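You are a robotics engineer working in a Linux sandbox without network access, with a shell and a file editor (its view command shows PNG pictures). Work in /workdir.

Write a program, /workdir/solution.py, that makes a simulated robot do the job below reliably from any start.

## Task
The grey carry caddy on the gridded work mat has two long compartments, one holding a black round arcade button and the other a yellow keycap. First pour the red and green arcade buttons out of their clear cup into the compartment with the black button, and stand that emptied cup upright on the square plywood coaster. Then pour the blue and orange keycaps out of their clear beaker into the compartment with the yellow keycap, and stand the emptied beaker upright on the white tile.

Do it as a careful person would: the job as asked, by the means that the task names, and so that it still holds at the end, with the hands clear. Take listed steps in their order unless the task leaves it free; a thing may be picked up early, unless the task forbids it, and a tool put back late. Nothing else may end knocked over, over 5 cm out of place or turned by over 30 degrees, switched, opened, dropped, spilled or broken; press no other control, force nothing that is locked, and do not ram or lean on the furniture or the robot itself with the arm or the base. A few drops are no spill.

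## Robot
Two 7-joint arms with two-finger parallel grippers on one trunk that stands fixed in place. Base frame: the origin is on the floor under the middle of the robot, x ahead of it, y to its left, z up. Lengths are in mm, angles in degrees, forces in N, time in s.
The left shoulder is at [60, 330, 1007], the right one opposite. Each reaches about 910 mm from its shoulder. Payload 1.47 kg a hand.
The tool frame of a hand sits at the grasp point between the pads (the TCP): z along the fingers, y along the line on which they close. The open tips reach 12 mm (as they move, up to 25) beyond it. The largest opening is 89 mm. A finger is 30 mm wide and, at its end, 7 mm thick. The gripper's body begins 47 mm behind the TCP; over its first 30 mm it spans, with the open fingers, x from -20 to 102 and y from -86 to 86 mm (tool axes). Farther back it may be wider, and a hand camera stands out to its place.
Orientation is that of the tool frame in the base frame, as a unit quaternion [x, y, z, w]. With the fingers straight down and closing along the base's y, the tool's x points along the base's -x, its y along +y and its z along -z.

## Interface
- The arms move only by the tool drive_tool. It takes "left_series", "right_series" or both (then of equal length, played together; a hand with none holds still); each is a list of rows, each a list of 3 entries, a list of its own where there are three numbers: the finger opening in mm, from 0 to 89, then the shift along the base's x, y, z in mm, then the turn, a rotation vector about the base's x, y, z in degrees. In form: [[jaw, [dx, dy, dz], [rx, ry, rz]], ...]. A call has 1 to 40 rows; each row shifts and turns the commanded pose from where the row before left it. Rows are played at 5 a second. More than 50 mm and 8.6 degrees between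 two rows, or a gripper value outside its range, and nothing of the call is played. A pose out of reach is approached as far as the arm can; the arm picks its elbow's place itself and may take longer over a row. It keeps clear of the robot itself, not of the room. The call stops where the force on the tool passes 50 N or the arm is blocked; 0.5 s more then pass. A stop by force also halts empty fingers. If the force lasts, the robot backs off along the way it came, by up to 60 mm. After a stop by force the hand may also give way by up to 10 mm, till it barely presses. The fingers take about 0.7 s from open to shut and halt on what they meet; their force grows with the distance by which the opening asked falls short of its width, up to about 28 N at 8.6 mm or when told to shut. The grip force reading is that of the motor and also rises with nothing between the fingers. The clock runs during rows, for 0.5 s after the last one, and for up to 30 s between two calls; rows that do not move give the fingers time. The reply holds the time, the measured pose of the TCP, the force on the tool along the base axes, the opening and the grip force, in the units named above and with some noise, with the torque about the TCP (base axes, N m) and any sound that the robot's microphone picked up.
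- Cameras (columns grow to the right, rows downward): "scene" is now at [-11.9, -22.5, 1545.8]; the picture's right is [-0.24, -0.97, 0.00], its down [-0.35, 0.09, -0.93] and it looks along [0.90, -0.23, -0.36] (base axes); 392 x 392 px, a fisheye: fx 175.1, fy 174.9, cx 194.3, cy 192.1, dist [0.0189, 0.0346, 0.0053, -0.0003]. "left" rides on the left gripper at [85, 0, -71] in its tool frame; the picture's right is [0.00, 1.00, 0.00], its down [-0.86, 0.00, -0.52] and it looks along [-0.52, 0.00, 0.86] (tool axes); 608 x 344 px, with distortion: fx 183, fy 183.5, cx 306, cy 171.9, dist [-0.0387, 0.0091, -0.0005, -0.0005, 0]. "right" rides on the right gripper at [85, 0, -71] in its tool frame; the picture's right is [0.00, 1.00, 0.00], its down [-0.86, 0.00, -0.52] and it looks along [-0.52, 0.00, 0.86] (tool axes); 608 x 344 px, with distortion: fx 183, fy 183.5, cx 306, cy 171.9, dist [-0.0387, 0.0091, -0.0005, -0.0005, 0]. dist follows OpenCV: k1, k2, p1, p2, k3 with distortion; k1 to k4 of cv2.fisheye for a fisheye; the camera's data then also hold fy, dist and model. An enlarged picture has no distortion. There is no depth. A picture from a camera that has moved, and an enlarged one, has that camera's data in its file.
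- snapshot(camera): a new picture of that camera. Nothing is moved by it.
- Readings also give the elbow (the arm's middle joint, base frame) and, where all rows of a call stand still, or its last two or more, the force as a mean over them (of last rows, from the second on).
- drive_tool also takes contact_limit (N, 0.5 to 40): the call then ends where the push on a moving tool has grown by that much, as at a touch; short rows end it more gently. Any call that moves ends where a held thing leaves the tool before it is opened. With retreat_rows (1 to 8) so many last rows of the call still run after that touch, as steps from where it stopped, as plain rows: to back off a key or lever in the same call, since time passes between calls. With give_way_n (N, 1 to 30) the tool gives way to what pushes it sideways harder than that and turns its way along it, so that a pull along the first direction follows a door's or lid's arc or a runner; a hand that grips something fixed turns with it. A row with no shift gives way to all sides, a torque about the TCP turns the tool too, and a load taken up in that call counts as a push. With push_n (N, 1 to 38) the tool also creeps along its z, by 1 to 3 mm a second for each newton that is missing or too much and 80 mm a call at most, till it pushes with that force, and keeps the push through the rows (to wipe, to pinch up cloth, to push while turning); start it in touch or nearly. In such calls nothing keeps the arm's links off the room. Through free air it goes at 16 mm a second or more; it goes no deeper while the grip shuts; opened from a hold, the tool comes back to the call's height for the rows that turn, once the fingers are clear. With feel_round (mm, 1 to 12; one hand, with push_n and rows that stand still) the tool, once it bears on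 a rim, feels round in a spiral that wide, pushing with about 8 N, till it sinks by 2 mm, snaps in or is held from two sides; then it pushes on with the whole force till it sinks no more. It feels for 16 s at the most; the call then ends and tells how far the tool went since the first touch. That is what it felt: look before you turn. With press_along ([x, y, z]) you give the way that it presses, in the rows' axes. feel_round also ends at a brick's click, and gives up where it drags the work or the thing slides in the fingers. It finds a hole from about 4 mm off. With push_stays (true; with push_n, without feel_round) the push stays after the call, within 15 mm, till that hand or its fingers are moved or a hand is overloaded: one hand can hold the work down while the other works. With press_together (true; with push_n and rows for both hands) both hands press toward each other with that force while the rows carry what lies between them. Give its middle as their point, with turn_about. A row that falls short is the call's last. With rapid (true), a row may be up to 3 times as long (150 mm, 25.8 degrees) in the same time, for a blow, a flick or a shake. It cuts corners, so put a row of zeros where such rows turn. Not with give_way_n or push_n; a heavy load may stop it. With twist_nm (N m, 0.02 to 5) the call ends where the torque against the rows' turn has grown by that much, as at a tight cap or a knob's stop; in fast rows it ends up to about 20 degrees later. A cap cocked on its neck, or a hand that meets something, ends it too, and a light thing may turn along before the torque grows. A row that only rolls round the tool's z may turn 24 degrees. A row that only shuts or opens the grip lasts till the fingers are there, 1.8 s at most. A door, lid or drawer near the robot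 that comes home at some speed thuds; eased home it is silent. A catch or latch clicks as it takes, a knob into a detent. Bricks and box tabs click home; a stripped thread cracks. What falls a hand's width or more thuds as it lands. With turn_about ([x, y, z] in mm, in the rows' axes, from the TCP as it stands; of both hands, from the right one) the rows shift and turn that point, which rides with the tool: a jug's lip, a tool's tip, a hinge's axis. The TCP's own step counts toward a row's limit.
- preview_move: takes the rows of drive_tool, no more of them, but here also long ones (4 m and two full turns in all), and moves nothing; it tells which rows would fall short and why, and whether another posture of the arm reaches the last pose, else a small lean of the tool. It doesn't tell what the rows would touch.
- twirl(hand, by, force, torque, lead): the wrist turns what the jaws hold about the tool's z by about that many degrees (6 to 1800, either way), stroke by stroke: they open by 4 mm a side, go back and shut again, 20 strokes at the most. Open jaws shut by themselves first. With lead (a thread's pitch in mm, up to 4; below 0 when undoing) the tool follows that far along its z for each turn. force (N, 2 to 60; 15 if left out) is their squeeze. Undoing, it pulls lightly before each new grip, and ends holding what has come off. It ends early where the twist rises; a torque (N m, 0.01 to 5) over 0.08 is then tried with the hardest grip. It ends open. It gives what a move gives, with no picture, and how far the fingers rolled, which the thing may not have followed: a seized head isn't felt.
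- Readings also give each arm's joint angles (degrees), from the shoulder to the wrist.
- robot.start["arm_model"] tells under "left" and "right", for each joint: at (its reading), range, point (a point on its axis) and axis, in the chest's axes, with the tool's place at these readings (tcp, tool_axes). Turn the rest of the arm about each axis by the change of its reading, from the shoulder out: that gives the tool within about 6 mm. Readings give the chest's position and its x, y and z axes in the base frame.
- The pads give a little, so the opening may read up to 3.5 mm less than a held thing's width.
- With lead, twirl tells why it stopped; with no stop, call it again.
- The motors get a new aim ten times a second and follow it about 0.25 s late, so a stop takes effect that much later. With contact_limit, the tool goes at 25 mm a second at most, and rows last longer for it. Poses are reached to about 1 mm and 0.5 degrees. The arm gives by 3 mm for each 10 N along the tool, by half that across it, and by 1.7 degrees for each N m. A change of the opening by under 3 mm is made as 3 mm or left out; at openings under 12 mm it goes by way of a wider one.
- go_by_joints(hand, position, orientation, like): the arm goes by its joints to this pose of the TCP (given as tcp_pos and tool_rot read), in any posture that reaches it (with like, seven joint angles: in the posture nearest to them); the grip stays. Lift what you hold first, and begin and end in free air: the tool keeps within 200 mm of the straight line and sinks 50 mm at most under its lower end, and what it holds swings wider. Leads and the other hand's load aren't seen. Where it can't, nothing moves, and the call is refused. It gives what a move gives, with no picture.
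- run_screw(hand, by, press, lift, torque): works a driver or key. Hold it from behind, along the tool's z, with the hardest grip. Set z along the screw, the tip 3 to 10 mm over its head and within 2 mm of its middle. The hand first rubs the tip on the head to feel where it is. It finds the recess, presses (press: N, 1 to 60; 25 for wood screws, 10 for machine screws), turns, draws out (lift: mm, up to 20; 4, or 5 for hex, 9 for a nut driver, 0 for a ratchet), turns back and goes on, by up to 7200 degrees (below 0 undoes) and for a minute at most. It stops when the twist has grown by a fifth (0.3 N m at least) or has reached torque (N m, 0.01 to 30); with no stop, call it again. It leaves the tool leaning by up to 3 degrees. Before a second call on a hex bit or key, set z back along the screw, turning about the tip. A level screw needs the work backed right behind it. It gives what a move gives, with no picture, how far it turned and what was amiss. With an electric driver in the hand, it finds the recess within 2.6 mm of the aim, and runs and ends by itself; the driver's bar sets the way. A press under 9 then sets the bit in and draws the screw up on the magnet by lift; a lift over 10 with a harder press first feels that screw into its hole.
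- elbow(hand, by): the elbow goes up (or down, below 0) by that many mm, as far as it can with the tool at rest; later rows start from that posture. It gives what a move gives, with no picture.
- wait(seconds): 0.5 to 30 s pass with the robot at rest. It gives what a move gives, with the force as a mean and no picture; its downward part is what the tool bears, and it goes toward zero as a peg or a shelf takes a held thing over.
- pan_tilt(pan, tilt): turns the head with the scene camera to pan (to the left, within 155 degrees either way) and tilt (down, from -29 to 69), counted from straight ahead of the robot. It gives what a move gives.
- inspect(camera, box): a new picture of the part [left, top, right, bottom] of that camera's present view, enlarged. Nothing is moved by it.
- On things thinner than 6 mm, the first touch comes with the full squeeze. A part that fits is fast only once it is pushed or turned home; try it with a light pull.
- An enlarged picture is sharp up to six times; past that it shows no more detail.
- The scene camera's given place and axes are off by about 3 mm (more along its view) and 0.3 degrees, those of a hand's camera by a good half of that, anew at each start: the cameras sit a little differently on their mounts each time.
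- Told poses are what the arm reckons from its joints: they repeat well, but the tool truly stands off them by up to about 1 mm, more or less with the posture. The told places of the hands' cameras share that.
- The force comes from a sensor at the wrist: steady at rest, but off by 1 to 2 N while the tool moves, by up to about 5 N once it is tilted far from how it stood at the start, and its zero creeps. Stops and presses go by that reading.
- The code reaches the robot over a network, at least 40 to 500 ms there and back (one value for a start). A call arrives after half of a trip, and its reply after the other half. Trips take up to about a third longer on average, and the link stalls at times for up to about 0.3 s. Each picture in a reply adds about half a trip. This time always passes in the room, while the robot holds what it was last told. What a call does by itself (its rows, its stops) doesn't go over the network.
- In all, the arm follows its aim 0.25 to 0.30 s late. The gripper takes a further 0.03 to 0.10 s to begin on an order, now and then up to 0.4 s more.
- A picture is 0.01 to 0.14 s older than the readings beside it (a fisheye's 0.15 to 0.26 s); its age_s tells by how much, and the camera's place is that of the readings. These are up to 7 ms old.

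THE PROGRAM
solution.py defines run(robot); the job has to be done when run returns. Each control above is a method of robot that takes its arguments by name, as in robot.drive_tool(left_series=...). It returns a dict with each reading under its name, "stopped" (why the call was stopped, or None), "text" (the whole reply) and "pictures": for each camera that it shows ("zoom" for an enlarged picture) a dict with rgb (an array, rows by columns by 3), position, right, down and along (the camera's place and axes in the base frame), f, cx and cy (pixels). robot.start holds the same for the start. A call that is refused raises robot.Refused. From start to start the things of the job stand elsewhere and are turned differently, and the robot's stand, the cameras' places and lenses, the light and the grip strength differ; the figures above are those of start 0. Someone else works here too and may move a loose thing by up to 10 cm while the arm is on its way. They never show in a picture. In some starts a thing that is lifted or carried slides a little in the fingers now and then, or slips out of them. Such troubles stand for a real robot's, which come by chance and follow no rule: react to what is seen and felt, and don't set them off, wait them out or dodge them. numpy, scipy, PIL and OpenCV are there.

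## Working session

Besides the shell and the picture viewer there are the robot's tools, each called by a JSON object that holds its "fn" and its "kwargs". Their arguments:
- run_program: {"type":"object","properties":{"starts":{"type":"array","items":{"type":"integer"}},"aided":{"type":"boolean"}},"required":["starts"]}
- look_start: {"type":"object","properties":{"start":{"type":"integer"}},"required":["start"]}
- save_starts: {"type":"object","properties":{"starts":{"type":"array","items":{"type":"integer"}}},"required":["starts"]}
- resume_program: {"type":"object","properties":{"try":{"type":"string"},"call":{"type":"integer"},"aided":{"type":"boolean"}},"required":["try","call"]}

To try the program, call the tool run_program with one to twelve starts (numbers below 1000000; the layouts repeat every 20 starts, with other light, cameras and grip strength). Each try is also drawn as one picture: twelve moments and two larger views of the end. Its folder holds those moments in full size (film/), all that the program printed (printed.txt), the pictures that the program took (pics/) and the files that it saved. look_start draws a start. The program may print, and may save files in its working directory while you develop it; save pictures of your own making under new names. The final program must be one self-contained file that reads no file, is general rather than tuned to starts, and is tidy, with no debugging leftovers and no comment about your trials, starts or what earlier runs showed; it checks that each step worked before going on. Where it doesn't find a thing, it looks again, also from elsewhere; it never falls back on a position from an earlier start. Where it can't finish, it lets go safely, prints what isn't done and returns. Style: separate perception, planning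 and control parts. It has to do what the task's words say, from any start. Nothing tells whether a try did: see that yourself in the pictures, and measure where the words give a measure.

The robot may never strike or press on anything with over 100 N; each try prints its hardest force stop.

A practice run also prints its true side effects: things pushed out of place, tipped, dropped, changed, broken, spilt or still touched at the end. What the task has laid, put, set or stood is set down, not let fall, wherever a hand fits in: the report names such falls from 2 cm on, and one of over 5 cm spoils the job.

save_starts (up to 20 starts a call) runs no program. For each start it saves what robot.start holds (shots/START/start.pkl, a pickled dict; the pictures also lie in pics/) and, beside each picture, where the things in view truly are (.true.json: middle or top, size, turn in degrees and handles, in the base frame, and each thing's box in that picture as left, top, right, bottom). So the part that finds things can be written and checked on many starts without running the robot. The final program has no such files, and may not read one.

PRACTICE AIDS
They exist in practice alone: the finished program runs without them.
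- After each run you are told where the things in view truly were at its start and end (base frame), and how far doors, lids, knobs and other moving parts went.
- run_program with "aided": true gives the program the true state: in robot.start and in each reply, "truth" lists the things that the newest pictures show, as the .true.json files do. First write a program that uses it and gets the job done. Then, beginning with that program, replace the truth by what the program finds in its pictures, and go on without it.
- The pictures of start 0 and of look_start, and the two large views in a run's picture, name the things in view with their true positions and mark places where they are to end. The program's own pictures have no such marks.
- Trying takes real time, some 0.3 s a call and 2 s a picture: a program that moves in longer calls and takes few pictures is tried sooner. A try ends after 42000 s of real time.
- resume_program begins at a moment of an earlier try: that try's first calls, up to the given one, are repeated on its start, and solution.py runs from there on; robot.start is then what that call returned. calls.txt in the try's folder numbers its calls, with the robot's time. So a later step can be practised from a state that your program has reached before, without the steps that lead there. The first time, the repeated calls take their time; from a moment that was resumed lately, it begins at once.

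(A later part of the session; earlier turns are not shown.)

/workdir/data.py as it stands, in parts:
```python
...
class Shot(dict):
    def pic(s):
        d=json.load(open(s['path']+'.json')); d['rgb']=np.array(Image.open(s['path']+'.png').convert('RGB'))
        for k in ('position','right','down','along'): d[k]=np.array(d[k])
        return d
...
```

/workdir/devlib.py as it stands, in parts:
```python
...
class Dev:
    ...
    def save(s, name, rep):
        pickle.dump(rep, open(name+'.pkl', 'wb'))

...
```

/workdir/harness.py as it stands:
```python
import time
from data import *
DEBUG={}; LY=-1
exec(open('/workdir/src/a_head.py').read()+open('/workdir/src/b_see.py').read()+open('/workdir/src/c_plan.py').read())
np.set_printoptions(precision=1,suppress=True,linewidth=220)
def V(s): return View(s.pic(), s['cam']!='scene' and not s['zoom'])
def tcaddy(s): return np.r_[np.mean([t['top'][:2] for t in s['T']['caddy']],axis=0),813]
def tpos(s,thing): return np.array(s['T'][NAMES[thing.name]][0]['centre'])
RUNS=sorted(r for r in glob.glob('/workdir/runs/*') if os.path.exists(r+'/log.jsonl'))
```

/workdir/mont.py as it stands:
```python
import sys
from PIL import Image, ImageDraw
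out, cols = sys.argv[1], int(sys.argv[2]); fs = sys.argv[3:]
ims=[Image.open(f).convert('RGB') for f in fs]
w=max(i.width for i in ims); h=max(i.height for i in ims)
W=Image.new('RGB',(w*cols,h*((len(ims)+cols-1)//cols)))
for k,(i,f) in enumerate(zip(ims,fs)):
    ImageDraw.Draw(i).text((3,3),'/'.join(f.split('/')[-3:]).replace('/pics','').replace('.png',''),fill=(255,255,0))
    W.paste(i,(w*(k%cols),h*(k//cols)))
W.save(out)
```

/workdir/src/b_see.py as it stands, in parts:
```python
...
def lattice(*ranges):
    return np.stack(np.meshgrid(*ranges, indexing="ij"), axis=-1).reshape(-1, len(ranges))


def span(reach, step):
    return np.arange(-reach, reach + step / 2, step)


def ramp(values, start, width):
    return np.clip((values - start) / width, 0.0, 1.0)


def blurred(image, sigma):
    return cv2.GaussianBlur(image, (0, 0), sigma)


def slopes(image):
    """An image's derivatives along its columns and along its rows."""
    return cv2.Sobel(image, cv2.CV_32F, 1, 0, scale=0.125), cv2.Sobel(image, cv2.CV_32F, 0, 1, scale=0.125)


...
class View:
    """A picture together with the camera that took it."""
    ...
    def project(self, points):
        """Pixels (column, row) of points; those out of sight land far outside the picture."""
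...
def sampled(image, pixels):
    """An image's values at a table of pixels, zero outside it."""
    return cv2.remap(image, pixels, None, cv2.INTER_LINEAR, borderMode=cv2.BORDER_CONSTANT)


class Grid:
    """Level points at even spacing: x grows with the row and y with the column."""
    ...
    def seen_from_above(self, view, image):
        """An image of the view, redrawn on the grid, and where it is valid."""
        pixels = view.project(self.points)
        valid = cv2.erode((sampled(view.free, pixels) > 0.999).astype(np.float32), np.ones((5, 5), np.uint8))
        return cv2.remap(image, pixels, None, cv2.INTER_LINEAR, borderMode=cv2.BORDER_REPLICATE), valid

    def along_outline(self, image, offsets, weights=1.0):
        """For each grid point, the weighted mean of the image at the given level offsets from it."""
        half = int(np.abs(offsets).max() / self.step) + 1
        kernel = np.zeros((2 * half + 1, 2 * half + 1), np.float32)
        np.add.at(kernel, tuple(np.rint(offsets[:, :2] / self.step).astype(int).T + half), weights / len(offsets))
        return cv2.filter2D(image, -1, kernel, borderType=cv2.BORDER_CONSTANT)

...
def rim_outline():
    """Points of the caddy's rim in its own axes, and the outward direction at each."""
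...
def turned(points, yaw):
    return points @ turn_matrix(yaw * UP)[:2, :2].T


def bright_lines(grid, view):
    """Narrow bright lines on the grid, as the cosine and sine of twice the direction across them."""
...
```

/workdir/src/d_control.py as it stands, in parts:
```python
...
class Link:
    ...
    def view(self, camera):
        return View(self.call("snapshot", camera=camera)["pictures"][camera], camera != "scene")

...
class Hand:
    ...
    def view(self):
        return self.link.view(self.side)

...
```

```bash
cd /workdir && diff src_v2/b_see.py src/b_see.py | head -60; python3 - <<'EOF'
import json,glob
for r in sorted(glob.glob('runs/*')):
    try: L=[json.loads(l) for l in open(r+'/log.jsonl')]
    except Exception: continue
    c=[(d['result'] and [round(x) for x in d['result']],round(d['debug'].get('score',0),2)) for d in L if d.get('fn')=='find_caddy']
    t=[d['result'] for d in L if d.get('fn')=='find_table']
    if c: print(r,t,c[0],[x[1] for x in c[1:]])
EOF
```

```text
275,276c275,276
< def outline_scores(view, field, vessel, feet, axes=UP[None]):
<     """For each pose of the vessel: how well the picture's edges follow its outline."""
---
> def outline_scores(view, field, vessel, feet, axes=UP[None], foot_stress=0.0):
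>     """For each pose of the vessel: how well the picture's edges follow its outline, with a stress on the foot's end."""
281c281,283
<     return (((y * y - x * x) * edges[..., 0] - 2 * x * y * edges[..., 1]) / (x * x + y * y + 1e-9)).mean(axis=1)
---
>     follows = ((y * y - x * x) * edges[..., 0] - 2 * x * y * edges[..., 1]) / (x * x + y * y + 1e-9)
>     levels = (points[0] - feet[0]) @ axes[0] / vessel.height
>     return np.average(follows, axis=1, weights=1.0 + foot_stress * (1.0 - 2.0 * levels))
314a317,343
> 
> 
> def find_lying(views, vessel, caddy, near, reach):
>     """The pose of the foot of a vessel on its side, with x downward; None if it is not seen within the reach.
> 
>     Its ends are told apart by the taper, and by the thick foot showing more clearly than the thin rim.
>     """
>     def best_fit(middles, azimuths, sigma):
>         fields, fits = [edge_field(view, sigma) for view in views], []
>         for azimuth in azimuths:
>             turn = turn_matrix(azimuth * UP) @ turn_matrix((0.0, 90.0 - taper, 0.0))
>             feet = middles - vessel.height / 2 * turn[:, 2]
>             scores = np.mean([outline_scores(view, field, vessel, feet, turn.T[2:], 0.7)
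>                               for view, field in zip(views, fields)], axis=0)
>             fits.append((scores.max(), azimuth, middles[scores.argmax()], Pose(feet[scores.argmax()], turn)))
>         DEBUG['score'] = (1.0, round(float(max(fits)[0]), 2)); DEBUG['both'] = [round(float(max(f)[0]), 2) for f in (fits[:9], fits[9:])]; DEBUG['az'] = float(max(fits)[1] % 360)
>         return max(fits)
> 
>     taper = np.degrees(np.arctan((vessel.rim - vessel.foot) / vessel.height))
>     points = Grid(caddy.centre[2] + (vessel.rim + vessel.foot) / 2, 5.0, near, reach).points
>     beside_caddy = points[Caddy.beyond_rim(caddy.to_own(points)) > 20.0]
>     if not len(beside_caddy):
>         return None
>     _, azimuth, middle, _ = best_fit(beside_caddy, np.arange(0.0, 360.0, 10.0), 1.8)
>     score, _, _, pose = best_fit(middle + lattice(span(9.0, 1.5), span(9.0, 1.5), span(4.0, 2.0)),
>                                  azimuth + lattice((0.0, 180.0), span(8.0, 2.0)).sum(axis=1), 0.8)
>     return pose if score > 0.33 else None
runs/009_start21 [811.0] ([658, -54, 811, -1], 0.39) [0.39, 0.39, 0.36, 0.37, 0.33]
runs/009_start22 [810.0] ([700, -190, 810, 0], 0.42) [0.43, 0.39, 0.57, 0.52]
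runs/010_start23 [811.0] ([696, 48, 811, 0], 0.4) [0.51, 0.5, 0.43, 0.41]
runs/010_start24 [812.0] ([698, 70, 812, 0], 0.28) [0.34, 0.35, 0.34, 0.4, 0.38]
runs/010_start25 [814.0] ([622, -2, 814, 0], 0.48) [0.46, 0.45, 0.48, 0.46]
runs/010_start26 [814.0] ([618, 2, 814, -1], 0.37) [0.41, 0.42, 0.38, 0.35, 0.41, 0.4]
runs/010_start27 [814.0] ([696, -126, 814, 0], 0.36) [0.3, 0.31, 0.3, 0.39, 0.38, 0.37]
runs/010_start28 [809.0] ([698, 54, 809, 0], 0.39) [0.38, 0.37, 0.39, 0.37]
runs/010_start29 [811.0] ([750, 4, 811, 0], 0.38) [0.47, 0.46, 0.49, 0.44]
runs/010_start30 [814.0] ([696, -66, 814, 0], 0.37) [0.34, 0.33, 0.38, 0.36]
runs/010_start31 [810.0] ([750, -178, 810, 0], 0.34) [0.38, 0.36, 0.48, 0.47]
runs/010_start32 [811.0] ([700, -50, 811, 0], 0.36) [0.32, 0.31, 0.36, 0.35]
runs/010_start33 [814.0] ([742, 0, 814, 0], 0.35) [0.43, 0.42, 0.44, 0.42]
runs/010_start42 [813.0] ([698, -188, 813, 0], 0.36) [0.37, 0.34, 0.49, 0.49]
runs/011_start34 [813.0] ([700, -182, 813, 0], 0.4) [0.41, 0.42, 0.41, 0.52, 0.52, 0.51]
runs/011_start35 [810.0] ([628, -52, 810, 0], 0.42) [0.44, 0.44, 0.41, 0.42, 0.42, 0.39]
runs/011_start36 [811.0] ([700, -88, 811, 0], 0.35) [0.48, 0.47, 0.45, 0.42, 0.43, 0.43]
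runs/011_start37 [813.0] ([698, -140, 813, 0], 0.39) [0.39, 0.38, 0.37, 0.51, 0.5, 0.5]
runs/012_start43 [813.0] ([694, 52, 813, 0], 0.45) [0.51, 0.51, 0.52, 0.51, 0.55, 0.51, 0.46, 0.46, 0.46]
runs/012_start47 [811.0] ([700, -124, 811, 0], 0.43) [0.49, 0.48, 0.5, 0.47, 0.5, 0.47, 0.46, 0.45, 0.46]
runs/012_start49 [812.0] ([746, 0, 812, 0], 0.33) [0.4, 0.39, 0.34, 0.33, 0.34]
runs/012_start53 [811.0] ([744, -2, 811, 0], 0.34) [0.39, 0.37, 0.35, 0.35, 0.35]
runs/013_start40 [810.0] ([810, -54, 810, 0], 0.23) [0.35, 0.35, 0.32, 0.37, 0.33]
runs/013_start44 [811.0] ([698, 68, 811, 0], 0.36) [0.35, 0.33, 0.31, 0.3]
runs/013_start45 [814.0] ([618, 0, 814, 0], 0.42) []
runs/013_start48 [812.0] ([698, 58, 812, 0], 0.34) [0.46, 0.42, 0.46, 0.42]
runs/013_start50 [814.0] ([698, -64, 814, 0], 0.42) [0.52, 0.47, 0.55, 0.51]
runs/013_start52 [812.0] ([696, -52, 812, 0], 0.42) [0.51, 0.46, 0.54]
runs/014_start45 [815.0] ([618, -2, 815, 0], 0.42) [0.47, 0.43, 0.49, 0.45]
runs/014_start52 [811.0] ([696, -52, 811, 0], 0.4) [0.51, 0.46, 0.53, 0.48]
runs/014_start53 [811.0] ([744, -2, 811, 0], 0.34) [0.41, 0.38, 0.34, 0.46, 0.43]
runs/015_start12 [812.0] ([698, -52, 812, 0], 0.36) [0.4, 0.35, 0.35, 0.36, 0.36, 0.35, 0.48, 0.45, 0.35]
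runs/015_start13 [814.0] ([740, 0, 814, 0], 0.38) [0.41, 0.53, 0.49, 0.5, 0.46]
runs/015_start5 [813.0] ([622, 0, 813, 0], 0.41) [0.42, 0.51, 0.46, 0.42, 0.46, 0.41]
runs/017_start59 [813.0] ([648, -120, 813, 0], 0.39) [0.53, 0.5, 0.5, 0.45]
runs/017_start62 [810.0] ([700, -190, 810, 0], 0.35) [0.37, 0.36, 0.32, 0.31]
runs/017_start64 [813.0] ([700, 70, 813, 0], 0.37) [0.4, 0.41, 0.38, 0.38, 0.38, 0.38, 0.41, 0.37]
runs/018_start1 [813.0] ([660, -52, 813, 0], 0.46) [0.44, 0.48, 0.43, 0.43, 0.43, 0.44, 0.51, 0.48, 0.44, 0.44, 0.44]
runs/018_start12 [812.0] ([698, -50, 812, 0], 0.36) [0.35, 0.4, 0.36, 0.49, 0.46, 0.36]
runs/018_start4 [810.0] ([702, 74, 810, 0], 0.37) [0.44, 0.4, 0.38, 0.38, 0.38, 0.38, 0.38]
runs/018_start8 [813.0] ([698, 54, 813, 0], 0.38) [0.35, 0.43, 0.38, 0.4, 0.36, 0.35, 0.41, 0.41, 0.41]
runs/019_start0 [811.0] ([326, 206, 811, -90], 0.2) []
runs/019_start11 [813.0] ([748, -180, 813, 0], 0.3) [0.36, 0.32, 0.43, 0.4]
runs/019_start14 [812.0] ([700, -184, 812, 0], 0.37) [0.36, 0.32]
runs/019_start3 [811.0] ([694, 46, 811, 0], 0.33) [0.45, 0.43, 0.39, 0.34]
runs/019_start6 [811.0] ([618, -2, 811, 0], 0.38) [0.45, 0.41, 0.47, 0.43]
runs/019_start9 [811.0] ([748, 4, 811, 0], 0.31) [0.42, 0.38, 0.41, 0.37]
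```

```bash
cd /workdir && ls runs/019_start0/pics; python3 mont.py /workdir/view/a.png 3 $(ls runs/019_start0/pics/*.png | grep -v "/000" | head -5)
```

```text
000_left.json
000_left.png
000_right.json
000_right.png
000_scene.json
000_scene.png
003_left.json
003_left.png
005_left.json
005_left.png
008_right.json
008_right.png
010_right.json
010_right.png
013_zoom.json
013_zoom.png
018_left.json
018_left.png
019_zoom.json
019_zoom.png
```

View /workdir/view/a.png

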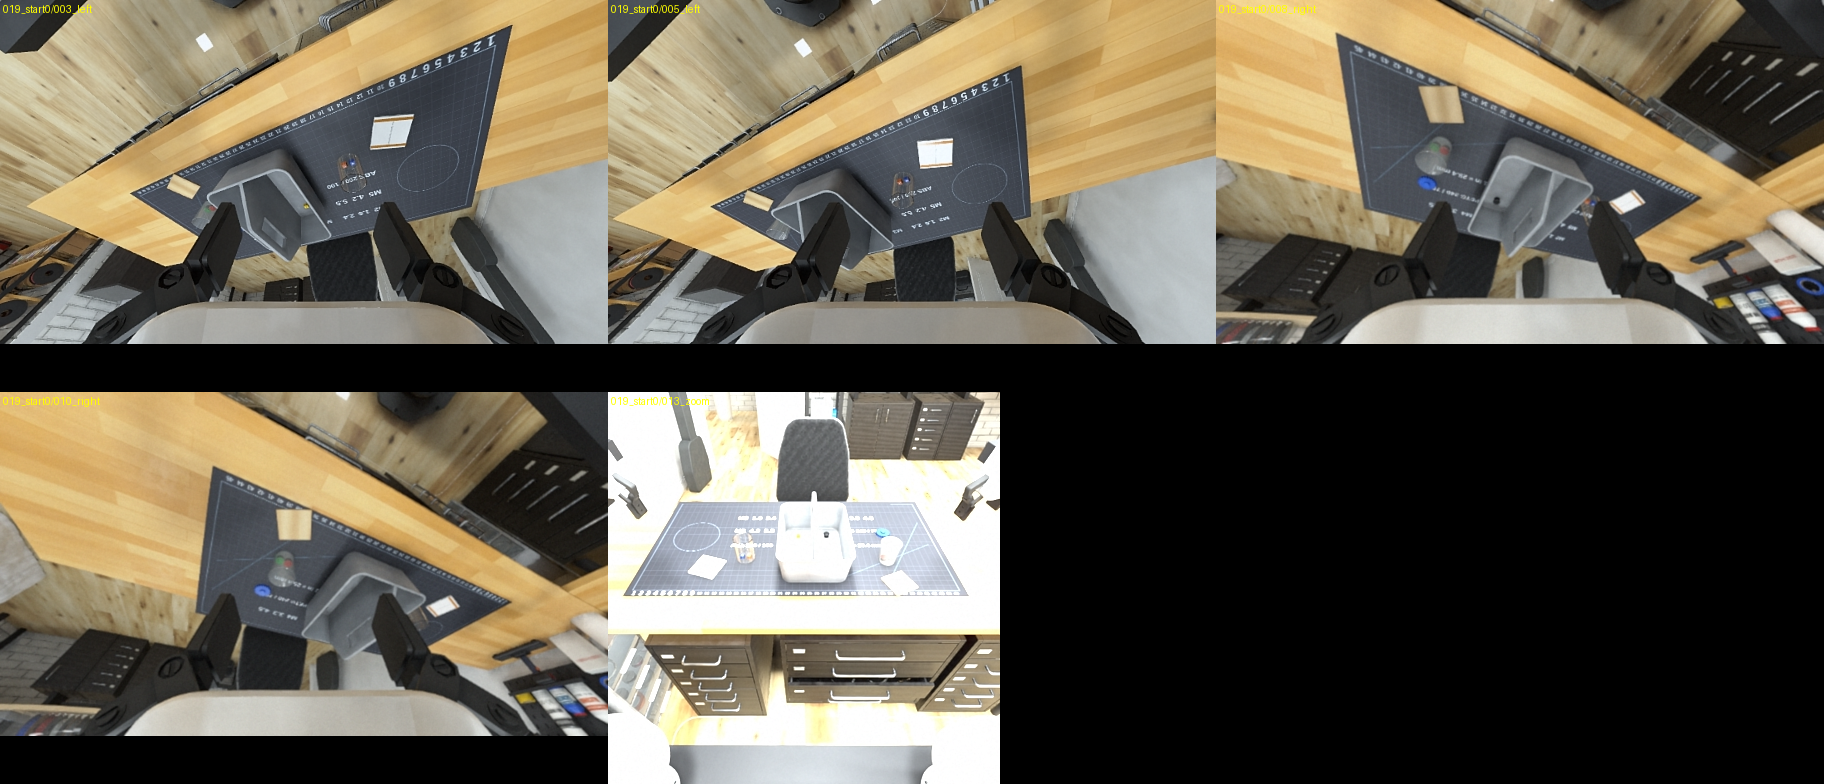

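```bash
cd /workdir && cat > /tmp/ex.py <<'EOF'
import sys; sys.path.insert(0,'/workdir')
import glob,os,re,numpy as np
from PIL import Image
seen={}
for r in sorted(glob.glob('runs/*'),reverse=True):
    z=sorted(glob.glob(r+'/pics/*_zoom.png')); s=int(r.split('start')[1])
    if z and s not in seen and int(r[5:8])>=9:
        a=np.array(Image.open(z[0]).convert('RGB')); b=np.array(Image.open(r+'/pics/000_scene.png').convert('RGB'))
        seen[s]=(round(float((a.min(2)>245).mean()),2),round(float(a.mean())),round(float(b.mean())),z[0])
L=sorted(seen.items(),key=lambda k:-k[1][1])
print([(s,v[:3]) for s,v in L])
os.system('python3 mont.py /workdir/view/a.png 4 '+' '.join([v[3] for s,v in L[:6]]+[L[-1][1][3]])+' runs/019_start0/pics/000_scene.png')
EOF
python3 /tmp/ex.py; ls shots | head -50
```

```text
[(0, (0.39, 202, 179)), (60, (0.02, 119, 113)), (22, (0.03, 119, 100)), (21, (0.03, 118, 102)), (25, (0.02, 117, 112)), (59, (0.03, 115, 105)), (34, (0.02, 115, 125)), (43, (0.02, 114, 111)), (33, (0.02, 114, 113)), (6, (0.02, 113, 100)), (28, (0.02, 113, 109)), (53, (0.02, 112, 90)), (63, (0.02, 111, 101)), (61, (0.01, 111, 99)), (44, (0.01, 111, 96)), (37, (0.02, 111, 101)), (56, (0.02, 110, 105)), (64, (0.01, 109, 96)), (54, (0.01, 109, 112)), (36, (0.01, 109, 98)), (4, (0.01, 108, 94)), (49, (0.01, 108, 98)), (32, (0.01, 108, 100)), (29, (0.01, 108, 103)), (26, (0.01, 107, 96)), (9, (0.0, 106, 101)), (45, (0.0, 106, 98)), (35, (0.0, 106, 95)), (50, (0.0, 105, 93)), (14, (0.0, 104, 94)), (57, (0.0, 104, 94)), (40, (0.0, 104, 99)), (23, (0.0, 104, 93)), (1, (0.01, 102, 93)), (55, (0.0, 102, 93)), (5, (0.01, 102, 102)), (48, (0.0, 102, 89)), (30, (0.01, 102, 98)), (42, (0.0, 101, 90)), (31, (0.0, 101, 98)), (27, (0.0, 100, 101)), (65, (0.0, 99, 94)), (13, (0.0, 99, 86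)), (11, (0.0, 98, 98)), (62, (0.0, 98, 89)), (58, (0.0, 98, 92)), (8, (0.0, 97, 88)), (47, (0.0, 97, 97)), (3, (0.0, 96, 96)), (24, (0.0, 96, 92)), (52, (0.0, 93, 95)), (12, (0.0, 91, 92))]
0
1
10
11
12
13
14
15
16
17
18
19
2
3
4
5
6
7
8
9
```

View /workdir/view/a.png

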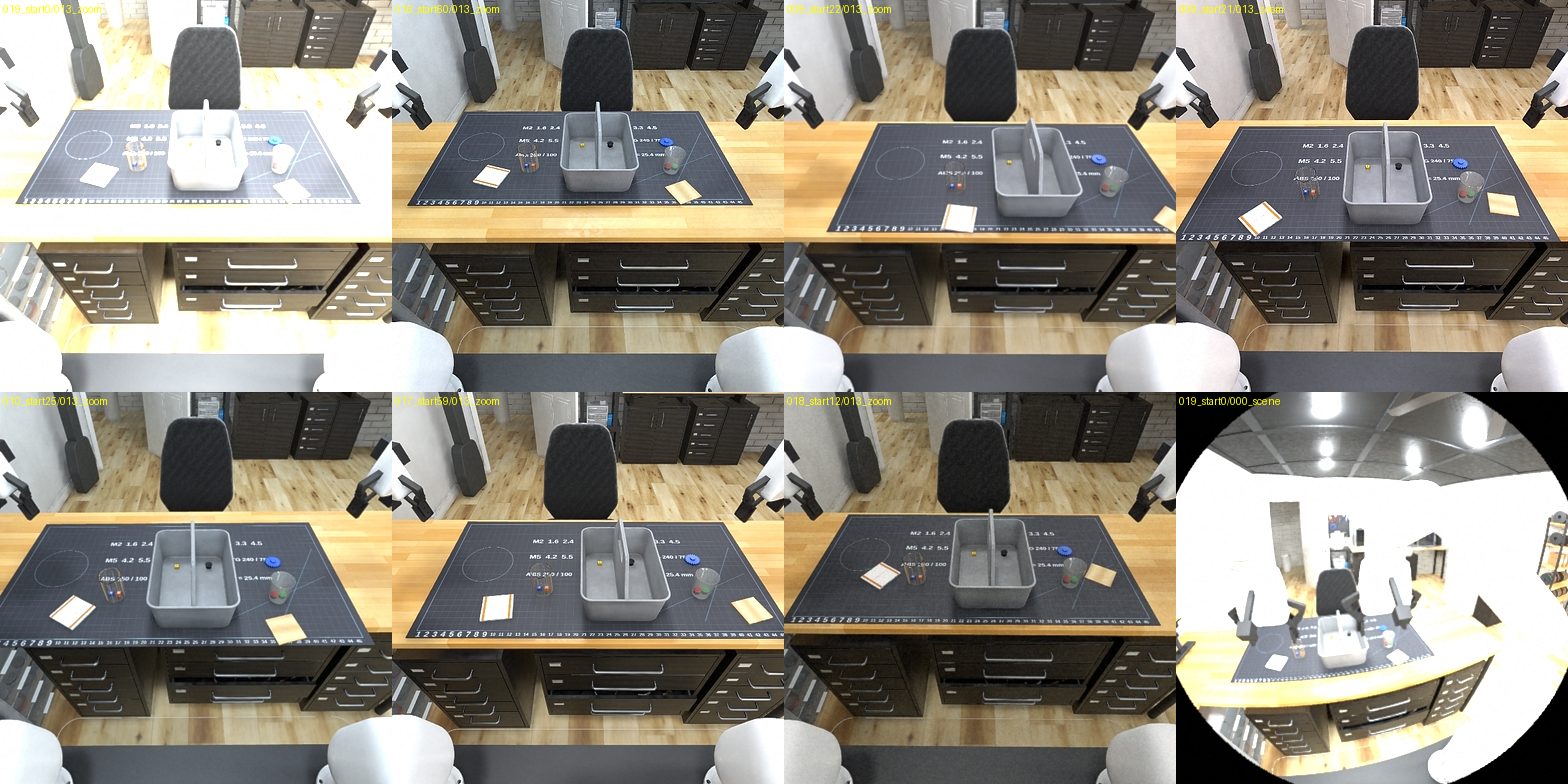

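```bash
cd /workdir && python3 - <<'EOF'
import glob,numpy as np
from PIL import Image
for f in ['start0/pics/000_scene.png']+sorted(glob.glob('runs/*_start0/pics/*scene.png')+glob.glob('runs/*_start0/pics/*zoom.png'))+sorted(glob.glob('shots/*/pics/*scene.png')):
    a=np.array(Image.open(f).convert('RGB')); print(f,round(a.mean()),round((a.min(2)>245).mean(),2))
print('hand cams')
out=[]
for f in sorted(glob.glob('runs/*/pics/000_left.png')+glob.glob('runs/*/pics/000_right.png')+glob.glob('runs/*/pics/000_scene.png')):
    a=np.array(Image.open(f).convert('RGB')); out.append((round(a.mean()),round(float((a.min(2)>245).mean()),2),f))
out.sort(); print(out[:6]); print(out[-10:])
EOF
cat runs/019_start0/pics/013_zoom.json; cat runs/019_start3/pics/013_zoom.json
```

```text
start0/pics/000_scene.png 172 0.4
runs/005_start0/pics/000_scene.png 179 0.41
runs/019_start0/pics/000_scene.png 179 0.41
runs/019_start0/pics/013_zoom.png 202 0.39
runs/019_start0/pics/019_zoom.png 114 0.0
shots/0/pics/000_scene.png 179 0.41
shots/1/pics/000_scene.png 93 0.0
shots/10/pics/000_scene.png 105 0.02
shots/11/pics/000_scene.png 98 0.01
shots/12/pics/000_scene.png 92 0.0
shots/13/pics/000_scene.png 86 0.0
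shots/14/pics/000_scene.png 94 0.0
shots/15/pics/000_scene.png 103 0.01
shots/16/pics/000_scene.png 112 0.05
shots/17/pics/000_scene.png 97 0.0
shots/18/pics/000_scene.png 106 0.03
shots/19/pics/000_scene.png 104 0.01
shots/2/pics/000_scene.png 111 0.02
shots/3/pics/000_scene.png 96 0.01
shots/4/pics/000_scene.png 94 0.0
shots/5/pics/000_scene.png 102 0.01
shots/6/pics/000_scene.png 100 0.01
shots/7/pics/000_scene.png 98 0.0
shots/8/pics/000_scene.png 88 0.0
shots/9/pics/000_scene.png 101 0.0
hand cams
[(86, 0.0, 'runs/008_start13/pics/000_scene.png'), (86, 0.0, 'runs/015_start13/pics/000_scene.png'), (88, 0.0, 'runs/008_start8/pics/000_scene.png'), (88, 0.0, 'runs/018_start8/pics/000_scene.png'), (89, 0.0, 'runs/013_start48/pics/000_scene.png'), (89, 0.0, 'runs/016_start62/pics/000_scene.png')]
[(136, 0.01, 'runs/019_start9/pics/000_left.png'), (137, 0.01, 'runs/006_start6/pics/000_right.png'), (137, 0.01, 'runs/019_start6/pics/000_right.png'), (139, 0.02, 'runs/013_start48/pics/000_right.png'), (140, 0.02, 'runs/008_start16/pics/000_left.png'), (141, 0.02, 'runs/008_start20/pics/000_left.png'), (143, 0.07, 'runs/011_start37/pics/000_left.png'), (144, 0.05, 'runs/010_start33/pics/000_right.png'), (179, 0.41, 'runs/005_start0/pics/000_scene.png'), (179, 0.41, 'runs/019_start0/pics/000_scene.png')]
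{"position": [-20.7, 0.0, 1509.2], "right": [0.0004, -1.0, 0.0], "down": [-0.7062, -0.0003, -0.708], "along": [0.708, 0.0003, -0.7062], "f": 273.7, "cx": 191.7, "cy": 186.4, "age_s": 0.187}{"position": [-20.8, 0.0, 1509.0], "right": [-0.0002, -1.0, 0.0], "down": [-0.7075, 0.0002, -0.7067], "along": [0.7067, -0.0002, -0.7075], "f": 273.7, "cx": 191.7, "cy": 186.4, "age_s": 0.244}
```

```bash
cd /workdir && cat > /tmp/cb.py <<'EOF'
import sys; sys.path.insert(0,'/workdir')
from harness import *
import harness, pickle, re
TR={}
for k in range(20):
    t=json.load(open(f'/workdir/shots/{k}/pics/000_scene.true.json')); t=t if isinstance(t,list) else t.get('things',t)
    TR[k]=t
def layout_caddy(k):
    return np.mean([t['top'][:2] for t in TR[k] if t['name']=='caddy'],axis=0)
def surveys():
    seen={}
    for r in sorted(glob.glob('/workdir/runs/*'),reverse=True):
        s=int(r.split('start')[1]); f=sorted(x[:-4] for x in glob.glob(r+'/pics/*.png') if '/000' not in x and os.path.exists(x[:-4]+'.json'))
        if int(r[14:17])>=9 and s not in seen and len(f)>=5 and f[4].endswith('zoom'): seen[s]=f
    return seen
def over(pic,gain):
    p=dict(pic); p['rgb']=np.clip(255*((pic['rgb']/255.)**2.2*gain)**(1/2.2),0,255).astype(np.uint8); return p
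def load(f,gain=1.):
    p=Shot(path=f).pic()
    return View(over(p,gain) if gain!=1 else p, not f.endswith('zoom'))
if __name__=='__main__':
    S=surveys(); print(len(S)); print([ (k,layout_caddy(k)) for k in range(20)])
    a=Shot(path=S[60][4]).pic(); b=Shot(path=S[0][4]).pic()
    Image.fromarray(np.hstack([b['rgb'],over(a,4)['rgb'],over(a,6)['rgb'],over(a,9)['rgb']])).save('/workdir/view/a.png')
EOF
python3 /tmp/cb.py
```

```text
52
[(0, array([811. , -50.5])), (1, array([662. , -50.5])), (2, array([ 700. , -189.5])), (3, array([698. ,  49.5])), (4, array([700. ,  71.5])), (5, array([620. ,  -0.5])), (6, array([620. ,  -0.5])), (7, array([ 700. , -124.5])), (8, array([700. ,  54.5])), (9, array([750. ,   3.5])), (10, array([700. , -67.5])), (11, array([ 750. , -179.5])), (12, array([700. , -50.5])), (13, array([742. ,  -0.5])), (14, array([ 700. , -183.5])), (15, array([629. , -50.5])), (16, array([700. , -85.5])), (17, array([ 700. , -141.5])), (18, array([700. ,  97.5])), (19, array([ 650. , -119.5]))]
```

View /workdir/view/a.png

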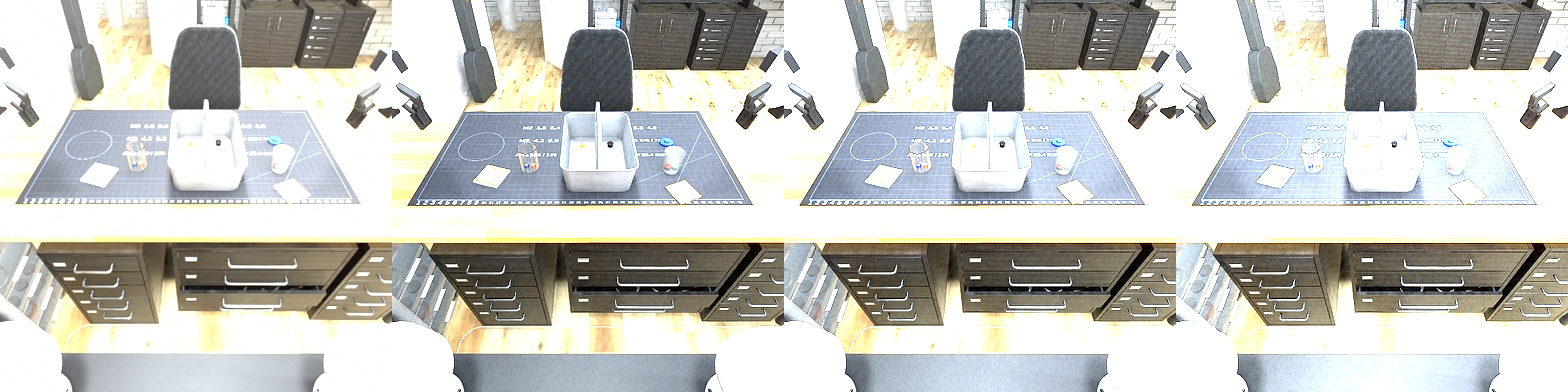

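```bash
cd /workdir && cat > /tmp/cb2.py <<'EOF'
import sys; sys.path.insert(0,'/tmp')
from cb import *
from multiprocessing import Pool
def grey_share(grid, view):
    rgb, valid = grid.seen_from_above(view, blurred(view.rgb,1.0))
    sat=(rgb.max(axis=2)-rgb.min(axis=2))/(rgb.max(axis=2)+20.)
    return valid*(1-ramp(sat,0.12,0.1)), valid
def maps(views,z):
    grid=Grid(z,4.0); lines=np.mean([bright_lines(grid,v) for v in views],axis=0,dtype=np.float32)
    cosines,sines=(blurred(p,0.7) for p in lines); points,outward=rim_outline()
    G=[grey_share(grid,v) for v in views]
    tint=np.max([v-g for g,v in G],axis=0)
    inner=lattice(span(150.,20.),span(100.,20.))
    out={k:[] for k in ('old','3side','grey','grey3')}; yaws=np.arange(-90.,90.,3.)
    for yaw in yaws:
        offsets,(x,y)=turned(points,yaw),turned(outward,yaw).T
        s=grid.along_outline(cosines,offsets,x*x-y*y)+grid.along_outline(sines,offsets,2*x*y)
        g=np.clip(1-2*grid.along_outline(tint,turned(inner,yaw)),0,1)
        out['old'].append(s); out['grey'].append(s*g)
    return grid,yaws,{k:np.array(v) for k,v in out.items() if v}
def job(a):
    s,f,mode=a; cv2.setNumThreads(1)
    gains={'plain':[1]*5,'head':[1,1,1,1,6 if s else 1],'left':[6,6,1,1,1],'right':[1,1,6,6,1]}[mode]
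    views=[load(x,g) for x,g in zip(f[:5],gains)]
    grid,yaws,M=maps(views,812+116.); c=layout_caddy(s%20)
    d=np.linalg.norm(grid.points[...,:2]-c,axis=-1); good=(d<14)[None]&(np.abs(yaws)<4)[:,None,None]; bad=(d>40)[None]|(np.abs(yaws)>15)[:,None,None]
    res={}
    for k,m in M.items():
        i=np.unravel_index(np.where(bad,m,-1).argmax(),m.shape)
        res[k]=(round(float(m[good].max()),2),round(float(m[bad].max()),2),(grid.points[i[1:]][:2]-c).round().tolist(),float(yaws[i[0]]))
    return s,mode,res
if __name__=='__main__':
    S=surveys(); keys=[0,40,60,24,9,11,31,3,22,25,29,13]
    with Pool(2) as p:
        for r in p.imap(job,[(s,S[s],m) for s in keys for m in ('plain','head','left','right') if s or m=='plain']): print(*r,flush=True)
EOF
time python3 /tmp/cb2.py
```

```text
0 plain {'old': (0.12, 0.16, [-483.0, 254.0], -90.0), 'grey': (0.12, 0.14, [-151.0, 50.0], -90.0)}
40 plain {'old': (0.19, 0.17, [-103.0, -2.0], 0.0), 'grey': (0.18, 0.16, [-103.0, -2.0], 0.0)}
40 head {'old': (0.16, 0.17, [-487.0, 250.0], -90.0), 'grey': (0.15, 0.16, [-155.0, 50.0], -90.0)}
40 left {'old': (0.17, 0.15, [-103.0, -2.0], 0.0), 'grey': (0.17, 0.14, [-103.0, -2.0], 0.0)}
40 right {'old': (0.17, 0.16, [-103.0, -2.0], 0.0), 'grey': (0.17, 0.16, [-103.0, -2.0], 0.0)}
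60 plain {'old': (0.22, 0.17, [-103.0, -2.0], 0.0), 'grey': (0.21, 0.16, [-103.0, -2.0], 0.0)}
60 head {'old': (0.15, 0.16, [-151.0, 50.0], -90.0), 'grey': (0.15, 0.15, [-151.0, 50.0], -90.0)}
60 left {'old': (0.21, 0.15, [-103.0, -2.0], 0.0), 'grey': (0.2, 0.15, [-103.0, -2.0], 0.0)}
60 right {'old': (0.18, 0.14, [-103.0, -2.0], 0.0), 'grey': (0.18, 0.14, [-103.0, -2.0], 0.0)}
24 plain {'old': (0.23, 0.21, [-72.0, 0.0], 0.0), 'grey': (0.22, 0.2, [-72.0, 0.0], 0.0)}
24 head {'old': (0.23, 0.21, [-72.0, -4.0], 0.0), 'grey': (0.22, 0.2, [-72.0, -4.0], 0.0)}
24 left {'old': (0.23, 0.21, [-72.0, 0.0], 0.0), 'grey': (0.22, 0.2, [-72.0, 0.0], 0.0)}
24 right {'old': (0.23, 0.21, [-72.0, 0.0], 0.0), 'grey': (0.22, 0.2, [-72.0, 0.0], 0.0)}
9 plain {'old': (0.25, 0.24, [-90.0, 0.0], 0.0), 'grey': (0.24, 0.22, [-90.0, 0.0], 0.0)}
9 head {'old': (0.22, 0.22, [-138.0, -52.0], -90.0), 'grey': (0.21, 0.21, [-90.0, 0.0], 0.0)}
9 left {'old': (0.22, 0.22, [-90.0, 0.0], 0.0), 'grey': (0.22, 0.21, [-90.0, 0.0], 0.0)}
9 right {'old': (0.22, 0.22, [-90.0, 0.0], 0.0), 'grey': (0.21, 0.21, [-90.0, 0.0], 0.0)}
11 plain {'old': (0.22, 0.21, [-90.0, -0.0], 0.0), 'grey': (0.21, 0.21, [-90.0, -0.0], 0.0)}
11 head {'old': (0.2, 0.2, [-90.0, -0.0], 0.0), 'grey': (0.2, 0.2, [-90.0, -0.0], 0.0)}
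11 left {'old': (0.21, 0.2, [-90.0, -0.0], 0.0), 'grey': (0.21, 0.2, [-90.0, -0.0], 0.0)}
11 right {'old': (0.19, 0.2, [-90.0, -0.0], 0.0), 'grey': (0.18, 0.19, [-90.0, -0.0], 0.0)}
31 plain {'old': (0.27, 0.23, [-86.0, 4.0], 0.0), 'grey': (0.26, 0.22, [-86.0, 4.0], 0.0)}
31 head {'old': (0.22, 0.21, [-86.0, 4.0], 0.0), 'grey': (0.21, 0.2, [-86.0, 4.0], 0.0)}
31 left {'old': (0.25, 0.21, [-86.0, 4.0], 0.0), 'grey': (0.25, 0.21, [-86.0, 4.0], 0.0)}
31 right {'old': (0.23, 0.21, [-86.0, 4.0], 0.0), 'grey': (0.23, 0.21, [-90.0, 4.0], 0.0)}
3 plain {'old': (0.29, 0.25, [-74.0, -6.0], 0.0), 'grey': (0.28, 0.23, [-74.0, -6.0], 0.0)}
3 head {'old': (0.28, 0.24, [-74.0, -6.0], 0.0), 'grey': (0.27, 0.21, [-74.0, -6.0], 0.0)}
3 left {'old': (0.28, 0.23, [-74.0, -6.0], 0.0), 'grey': (0.27, 0.21, [-74.0, -6.0], 0.0)}
3 right {'old': (0.28, 0.24, [-74.0, -6.0], 0.0), 'grey': (0.28, 0.23, [-74.0, -6.0], 0.0)}
22 plain {'old': (0.32, 0.27, [-72.0, 2.0], 0.0), 'grey': (0.32, 0.26, [-72.0, 2.0], 0.0)}
22 head {'old': (0.24, 0.25, [-72.0, -2.0], 0.0), 'grey': (0.24, 0.24, [-72.0, -2.0], 0.0)}
22 left {'old': (0.31, 0.26, [-72.0, 2.0], 0.0), 'grey': (0.3, 0.25, [-72.0, 2.0], 0.0)}
22 right {'old': (0.25, 0.22, [-72.0, 2.0], 0.0), 'grey': (0.24, 0.21, [-72.0, 2.0], 0.0)}
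25 plain {'old': (0.36, 0.26, [-48.0, 0.0], 0.0), 'grey': (0.35, 0.25, [-48.0, 0.0], 0.0)}
25 head {'old': (0.31, 0.24, [-48.0, 0.0], 0.0), 'grey': (0.31, 0.23, [-48.0, 0.0], 0.0)}
25 left {'old': (0.33, 0.23, [-52.0, 0.0], 0.0), 'grey': (0.33, 0.23, [-52.0, 0.0], 0.0)}
25 right {'old': (0.34, 0.24, [-48.0, 0.0], 0.0), 'grey': (0.33, 0.23, [-48.0, 0.0], 0.0)}
29 plain {'old': (0.3, 0.25, [-86.0, 0.0], 0.0), 'grey': (0.29, 0.21, [-90.0, 0.0], 0.0)}
29 head {'old': (0.25, 0.23, [-138.0, -52.0], -90.0), 'grey': (0.24, 0.19, [-90.0, 0.0], 0.0)}
29 left {'old': (0.28, 0.23, [-90.0, 0.0], 0.0), 'grey': (0.27, 0.19, [-90.0, 0.0], 0.0)}
29 right {'old': (0.29, 0.24, [-90.0, 0.0], 0.0), 'grey': (0.27, 0.2, [-90.0, 0.0], 0.0)}
13 plain {'old': (0.3, 0.22, [-70.0, 0.0], 0.0), 'grey': (0.29, 0.21, [-70.0, 0.0], 0.0)}
13 head {'old': (0.26, 0.2, [-70.0, 0.0], 0.0), 'grey': (0.25, 0.2, [-70.0, 0.0], 0.0)}
13 left {'old': (0.26, 0.21, [-70.0, 0.0], 0.0), 'grey': (0.26, 0.21, [-70.0, 0.0], 0.0)}
13 right {'old': (0.27, 0.2, [-70.0, 0.0], 0.0), 'grey': (0.26, 0.2, [-70.0, 0.0], 0.0)}
real	0m22.579s
user	0m41.459s
sys	0m1.580s
```

```bash
cd /workdir && cat > /tmp/cb3.py <<'EOF'
import sys; sys.path.insert(0,'/tmp')
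from cb import *
from multiprocessing import Pool
def lines_of(grid, view, palm, sig=3.5, eps=0.03):
    pixels=view.project(grid.points)
    valid = cv2.erode((sampled(view.off_palm if palm else view.free, pixels) > 0.999).astype(np.float32), np.ones((5, 5), np.uint8))
    shade=cv2.remap(view.shade, pixels, None, cv2.INTER_LINEAR, borderMode=cv2.BORDER_REPLICATE)
    along_y, along_x = slopes(blurred(shade, sig / grid.step))
    (xy, xx), yy = slopes(along_x), slopes(along_y)[0]
    lines = np.stack([yy - xx, -2 * xy]) * (4.0 / grid.step) ** 2
    return valid * (xx + yy < 0) * lines / (np.linalg.norm(lines, axis=0) + eps), valid
def maps(views,z):
    grid=Grid(z,4.0); points,outward=rim_outline(); yaws=np.arange(-90.,90.,3.); out={}
    side=np.where(np.abs(outward[:,0])>0.3,np.where(outward[:,0]>0,0,1),np.where(outward[:,1]>0,2,3))
    for name,palm,norm,eps in (('old',0,0,.03),('palm',1,0,.03),('pn',1,1,.03),('pn.01',1,1,.01)):
        L=[lines_of(grid,v,palm,eps=eps) for v in views]
        lines=(np.sum([l for l,_ in L],axis=0)/(np.sum([v for _,v in L],axis=0)+0.5 if norm else len(L))).astype(np.float32)
        cosines,sines=(blurred(p,0.7) for p in lines)
        for yaw in yaws:
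            offsets,(x,y)=turned(points,yaw),turned(outward,yaw).T
            S=np.array([grid.along_outline(cosines,offsets[side==k],(x*x-y*y)[side==k])+grid.along_outline(sines,offsets[side==k],(2*x*y)[side==k]) for k in range(4)])
            if name in('old','palm'): out.setdefault(name,[]).append(np.tensordot(np.bincount(side)/len(side),S,1))
            if name!='old': out.setdefault(name+'G',[]).append(np.prod(np.maximum(S,0.0)+0.02,axis=0)**0.25-0.02)
    return grid,yaws,{k:np.array(v) for k,v in out.items()}
def job(a):
    s,f,mode=a; cv2.setNumThreads(1)
    gains={'plain':[1]*5,'head':[1,1,1,1,6 if s else 1],'left':[6,6,1,1,1],'right':[1,1,6,6,1]}[mode]
    views=[load(x,g) for x,g in zip(f[:5],gains)]
    grid,yaws,M=maps(views,812+116.); c=layout_caddy(s%20)
    d=np.linalg.norm(grid.points[...,:2]-c,axis=-1); good=(d<14)[None]&(np.abs(yaws)<4)[:,None,None]; bad=(d>40)[None]|(np.abs(yaws)>15)[:,None,None]
    res={}
    for k,m in M.items():
        i=np.unravel_index(np.where(bad,m,-1).argmax(),m.shape)
        res[k]=f'{m[good].max():.2f}/{m[bad].max():.2f}'
    return s,mode,' '.join(f'{k} {v} ' for k,v in res.items()),(grid.points[i[1:]][:2]-c).round().tolist(),float(yaws[i[0]])
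if __name__=='__main__':
    S=surveys(); keys=[0,40,60,24,9,11,22,25,29]
    with Pool(2) as p:
        for r in p.imap(job,[(s,S[s],m) for s in keys for m in ('plain','head','right') if s or m=='plain']): print(*r,flush=True)
EOF
time python3 /tmp/cb3.py
```

```text
0 plain old 0.12/0.16  palm 0.36/0.24  palmG 0.29/0.15  pnG 0.27/0.14  pn.01G 0.33/0.17  [-103.0, 2.0] 0.0
40 plain old 0.19/0.17  palm 0.42/0.27  palmG 0.37/0.17  pnG 0.34/0.16  pn.01G 0.42/0.19  [-103.0, 250.0] 0.0
40 head old 0.16/0.17  palm 0.39/0.25  palmG 0.34/0.17  pnG 0.31/0.15  pn.01G 0.40/0.18  [-103.0, 250.0] 0.0
40 right old 0.17/0.16  palm 0.38/0.24  palmG 0.34/0.15  pnG 0.31/0.14  pn.01G 0.39/0.18  [-103.0, 250.0] 0.0
60 plain old 0.22/0.17  palm 0.47/0.27  palmG 0.45/0.16  pnG 0.41/0.15  pn.01G 0.50/0.18  [1.0, 58.0] 0.0
60 head old 0.15/0.16  palm 0.40/0.24  palmG 0.39/0.15  pnG 0.35/0.14  pn.01G 0.45/0.17  [-99.0, 254.0] 0.0
60 right old 0.18/0.14  palm 0.38/0.22  palmG 0.36/0.14  pnG 0.33/0.13  pn.01G 0.42/0.16  [-103.0, -2.0] 0.0
24 plain old 0.23/0.21  palm 0.39/0.27  palmG 0.38/0.16  pnG 0.35/0.15  pn.01G 0.42/0.20  [-4.0, 40.0] 3.0
24 head old 0.23/0.21  palm 0.38/0.27  palmG 0.38/0.16  pnG 0.34/0.15  pn.01G 0.42/0.19  [-4.0, 40.0] 3.0
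24 right old 0.23/0.21  palm 0.38/0.26  palmG 0.37/0.16  pnG 0.34/0.15  pn.01G 0.41/0.19  [-4.0, 40.0] 3.0
9 plain old 0.25/0.24  palm 0.44/0.31  palmG 0.42/0.18  pnG 0.38/0.17  pn.01G 0.47/0.22  [-90.0, 248.0] 0.0
9 head old 0.22/0.22  palm 0.41/0.29  palmG 0.39/0.18  pnG 0.36/0.16  pn.01G 0.45/0.22  [-90.0, 248.0] 0.0
9 right old 0.22/0.22  palm 0.39/0.29  palmG 0.37/0.17  pnG 0.33/0.16  pn.01G 0.43/0.20  [-2.0, 44.0] 0.0
11 plain old 0.22/0.21  palm 0.38/0.27  palmG 0.35/0.17  pnG 0.32/0.16  pn.01G 0.39/0.21  [-86.0, -256.0] 0.0
11 head old 0.20/0.20  palm 0.36/0.26  palmG 0.34/0.17  pnG 0.31/0.16  pn.01G 0.38/0.20  [-86.0, -256.0] 0.0
11 right old 0.19/0.20  palm 0.34/0.26  palmG 0.30/0.17  pnG 0.27/0.16  pn.01G 0.36/0.22  [-86.0, -256.0] 0.0
22 plain old 0.32/0.27  palm 0.47/0.33  palmG 0.45/0.19  pnG 0.41/0.18  pn.01G 0.50/0.20  [-72.0, 2.0] 0.0
22 head old 0.24/0.25  palm 0.40/0.31  palmG 0.37/0.18  pnG 0.34/0.16  pn.01G 0.43/0.19  [-72.0, 2.0] 0.0
22 right old 0.25/0.22  palm 0.37/0.28  palmG 0.34/0.16  pnG 0.31/0.15  pn.01G 0.40/0.18  [-72.0, 2.0] 0.0
25 plain old 0.36/0.26  palm 0.47/0.31  palmG 0.45/0.21  pnG 0.41/0.19  pn.01G 0.48/0.25  [4.0, 40.0] 0.0
25 head old 0.31/0.24  palm 0.42/0.28  palmG 0.41/0.18  pnG 0.37/0.17  pn.01G 0.45/0.23  [4.0, 40.0] 0.0
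25 right old 0.34/0.24  palm 0.44/0.28  palmG 0.42/0.19  pnG 0.38/0.18  pn.01G 0.47/0.24  [4.0, -44.0] 0.0
29 plain old 0.30/0.25  palm 0.50/0.33  palmG 0.48/0.19  pnG 0.44/0.18  pn.01G 0.53/0.23  [-2.0, 40.0] 0.0
29 head old 0.25/0.23  palm 0.46/0.32  palmG 0.44/0.18  pnG 0.40/0.17  pn.01G 0.51/0.22  [-2.0, 40.0] 0.0
29 right old 0.29/0.24  palm 0.48/0.32  palmG 0.46/0.19  pnG 0.42/0.17  pn.01G 0.52/0.23  [-2.0, 40.0] 0.0
real	1m33.221s
user	2m46.897s
sys	0m2.960s
```

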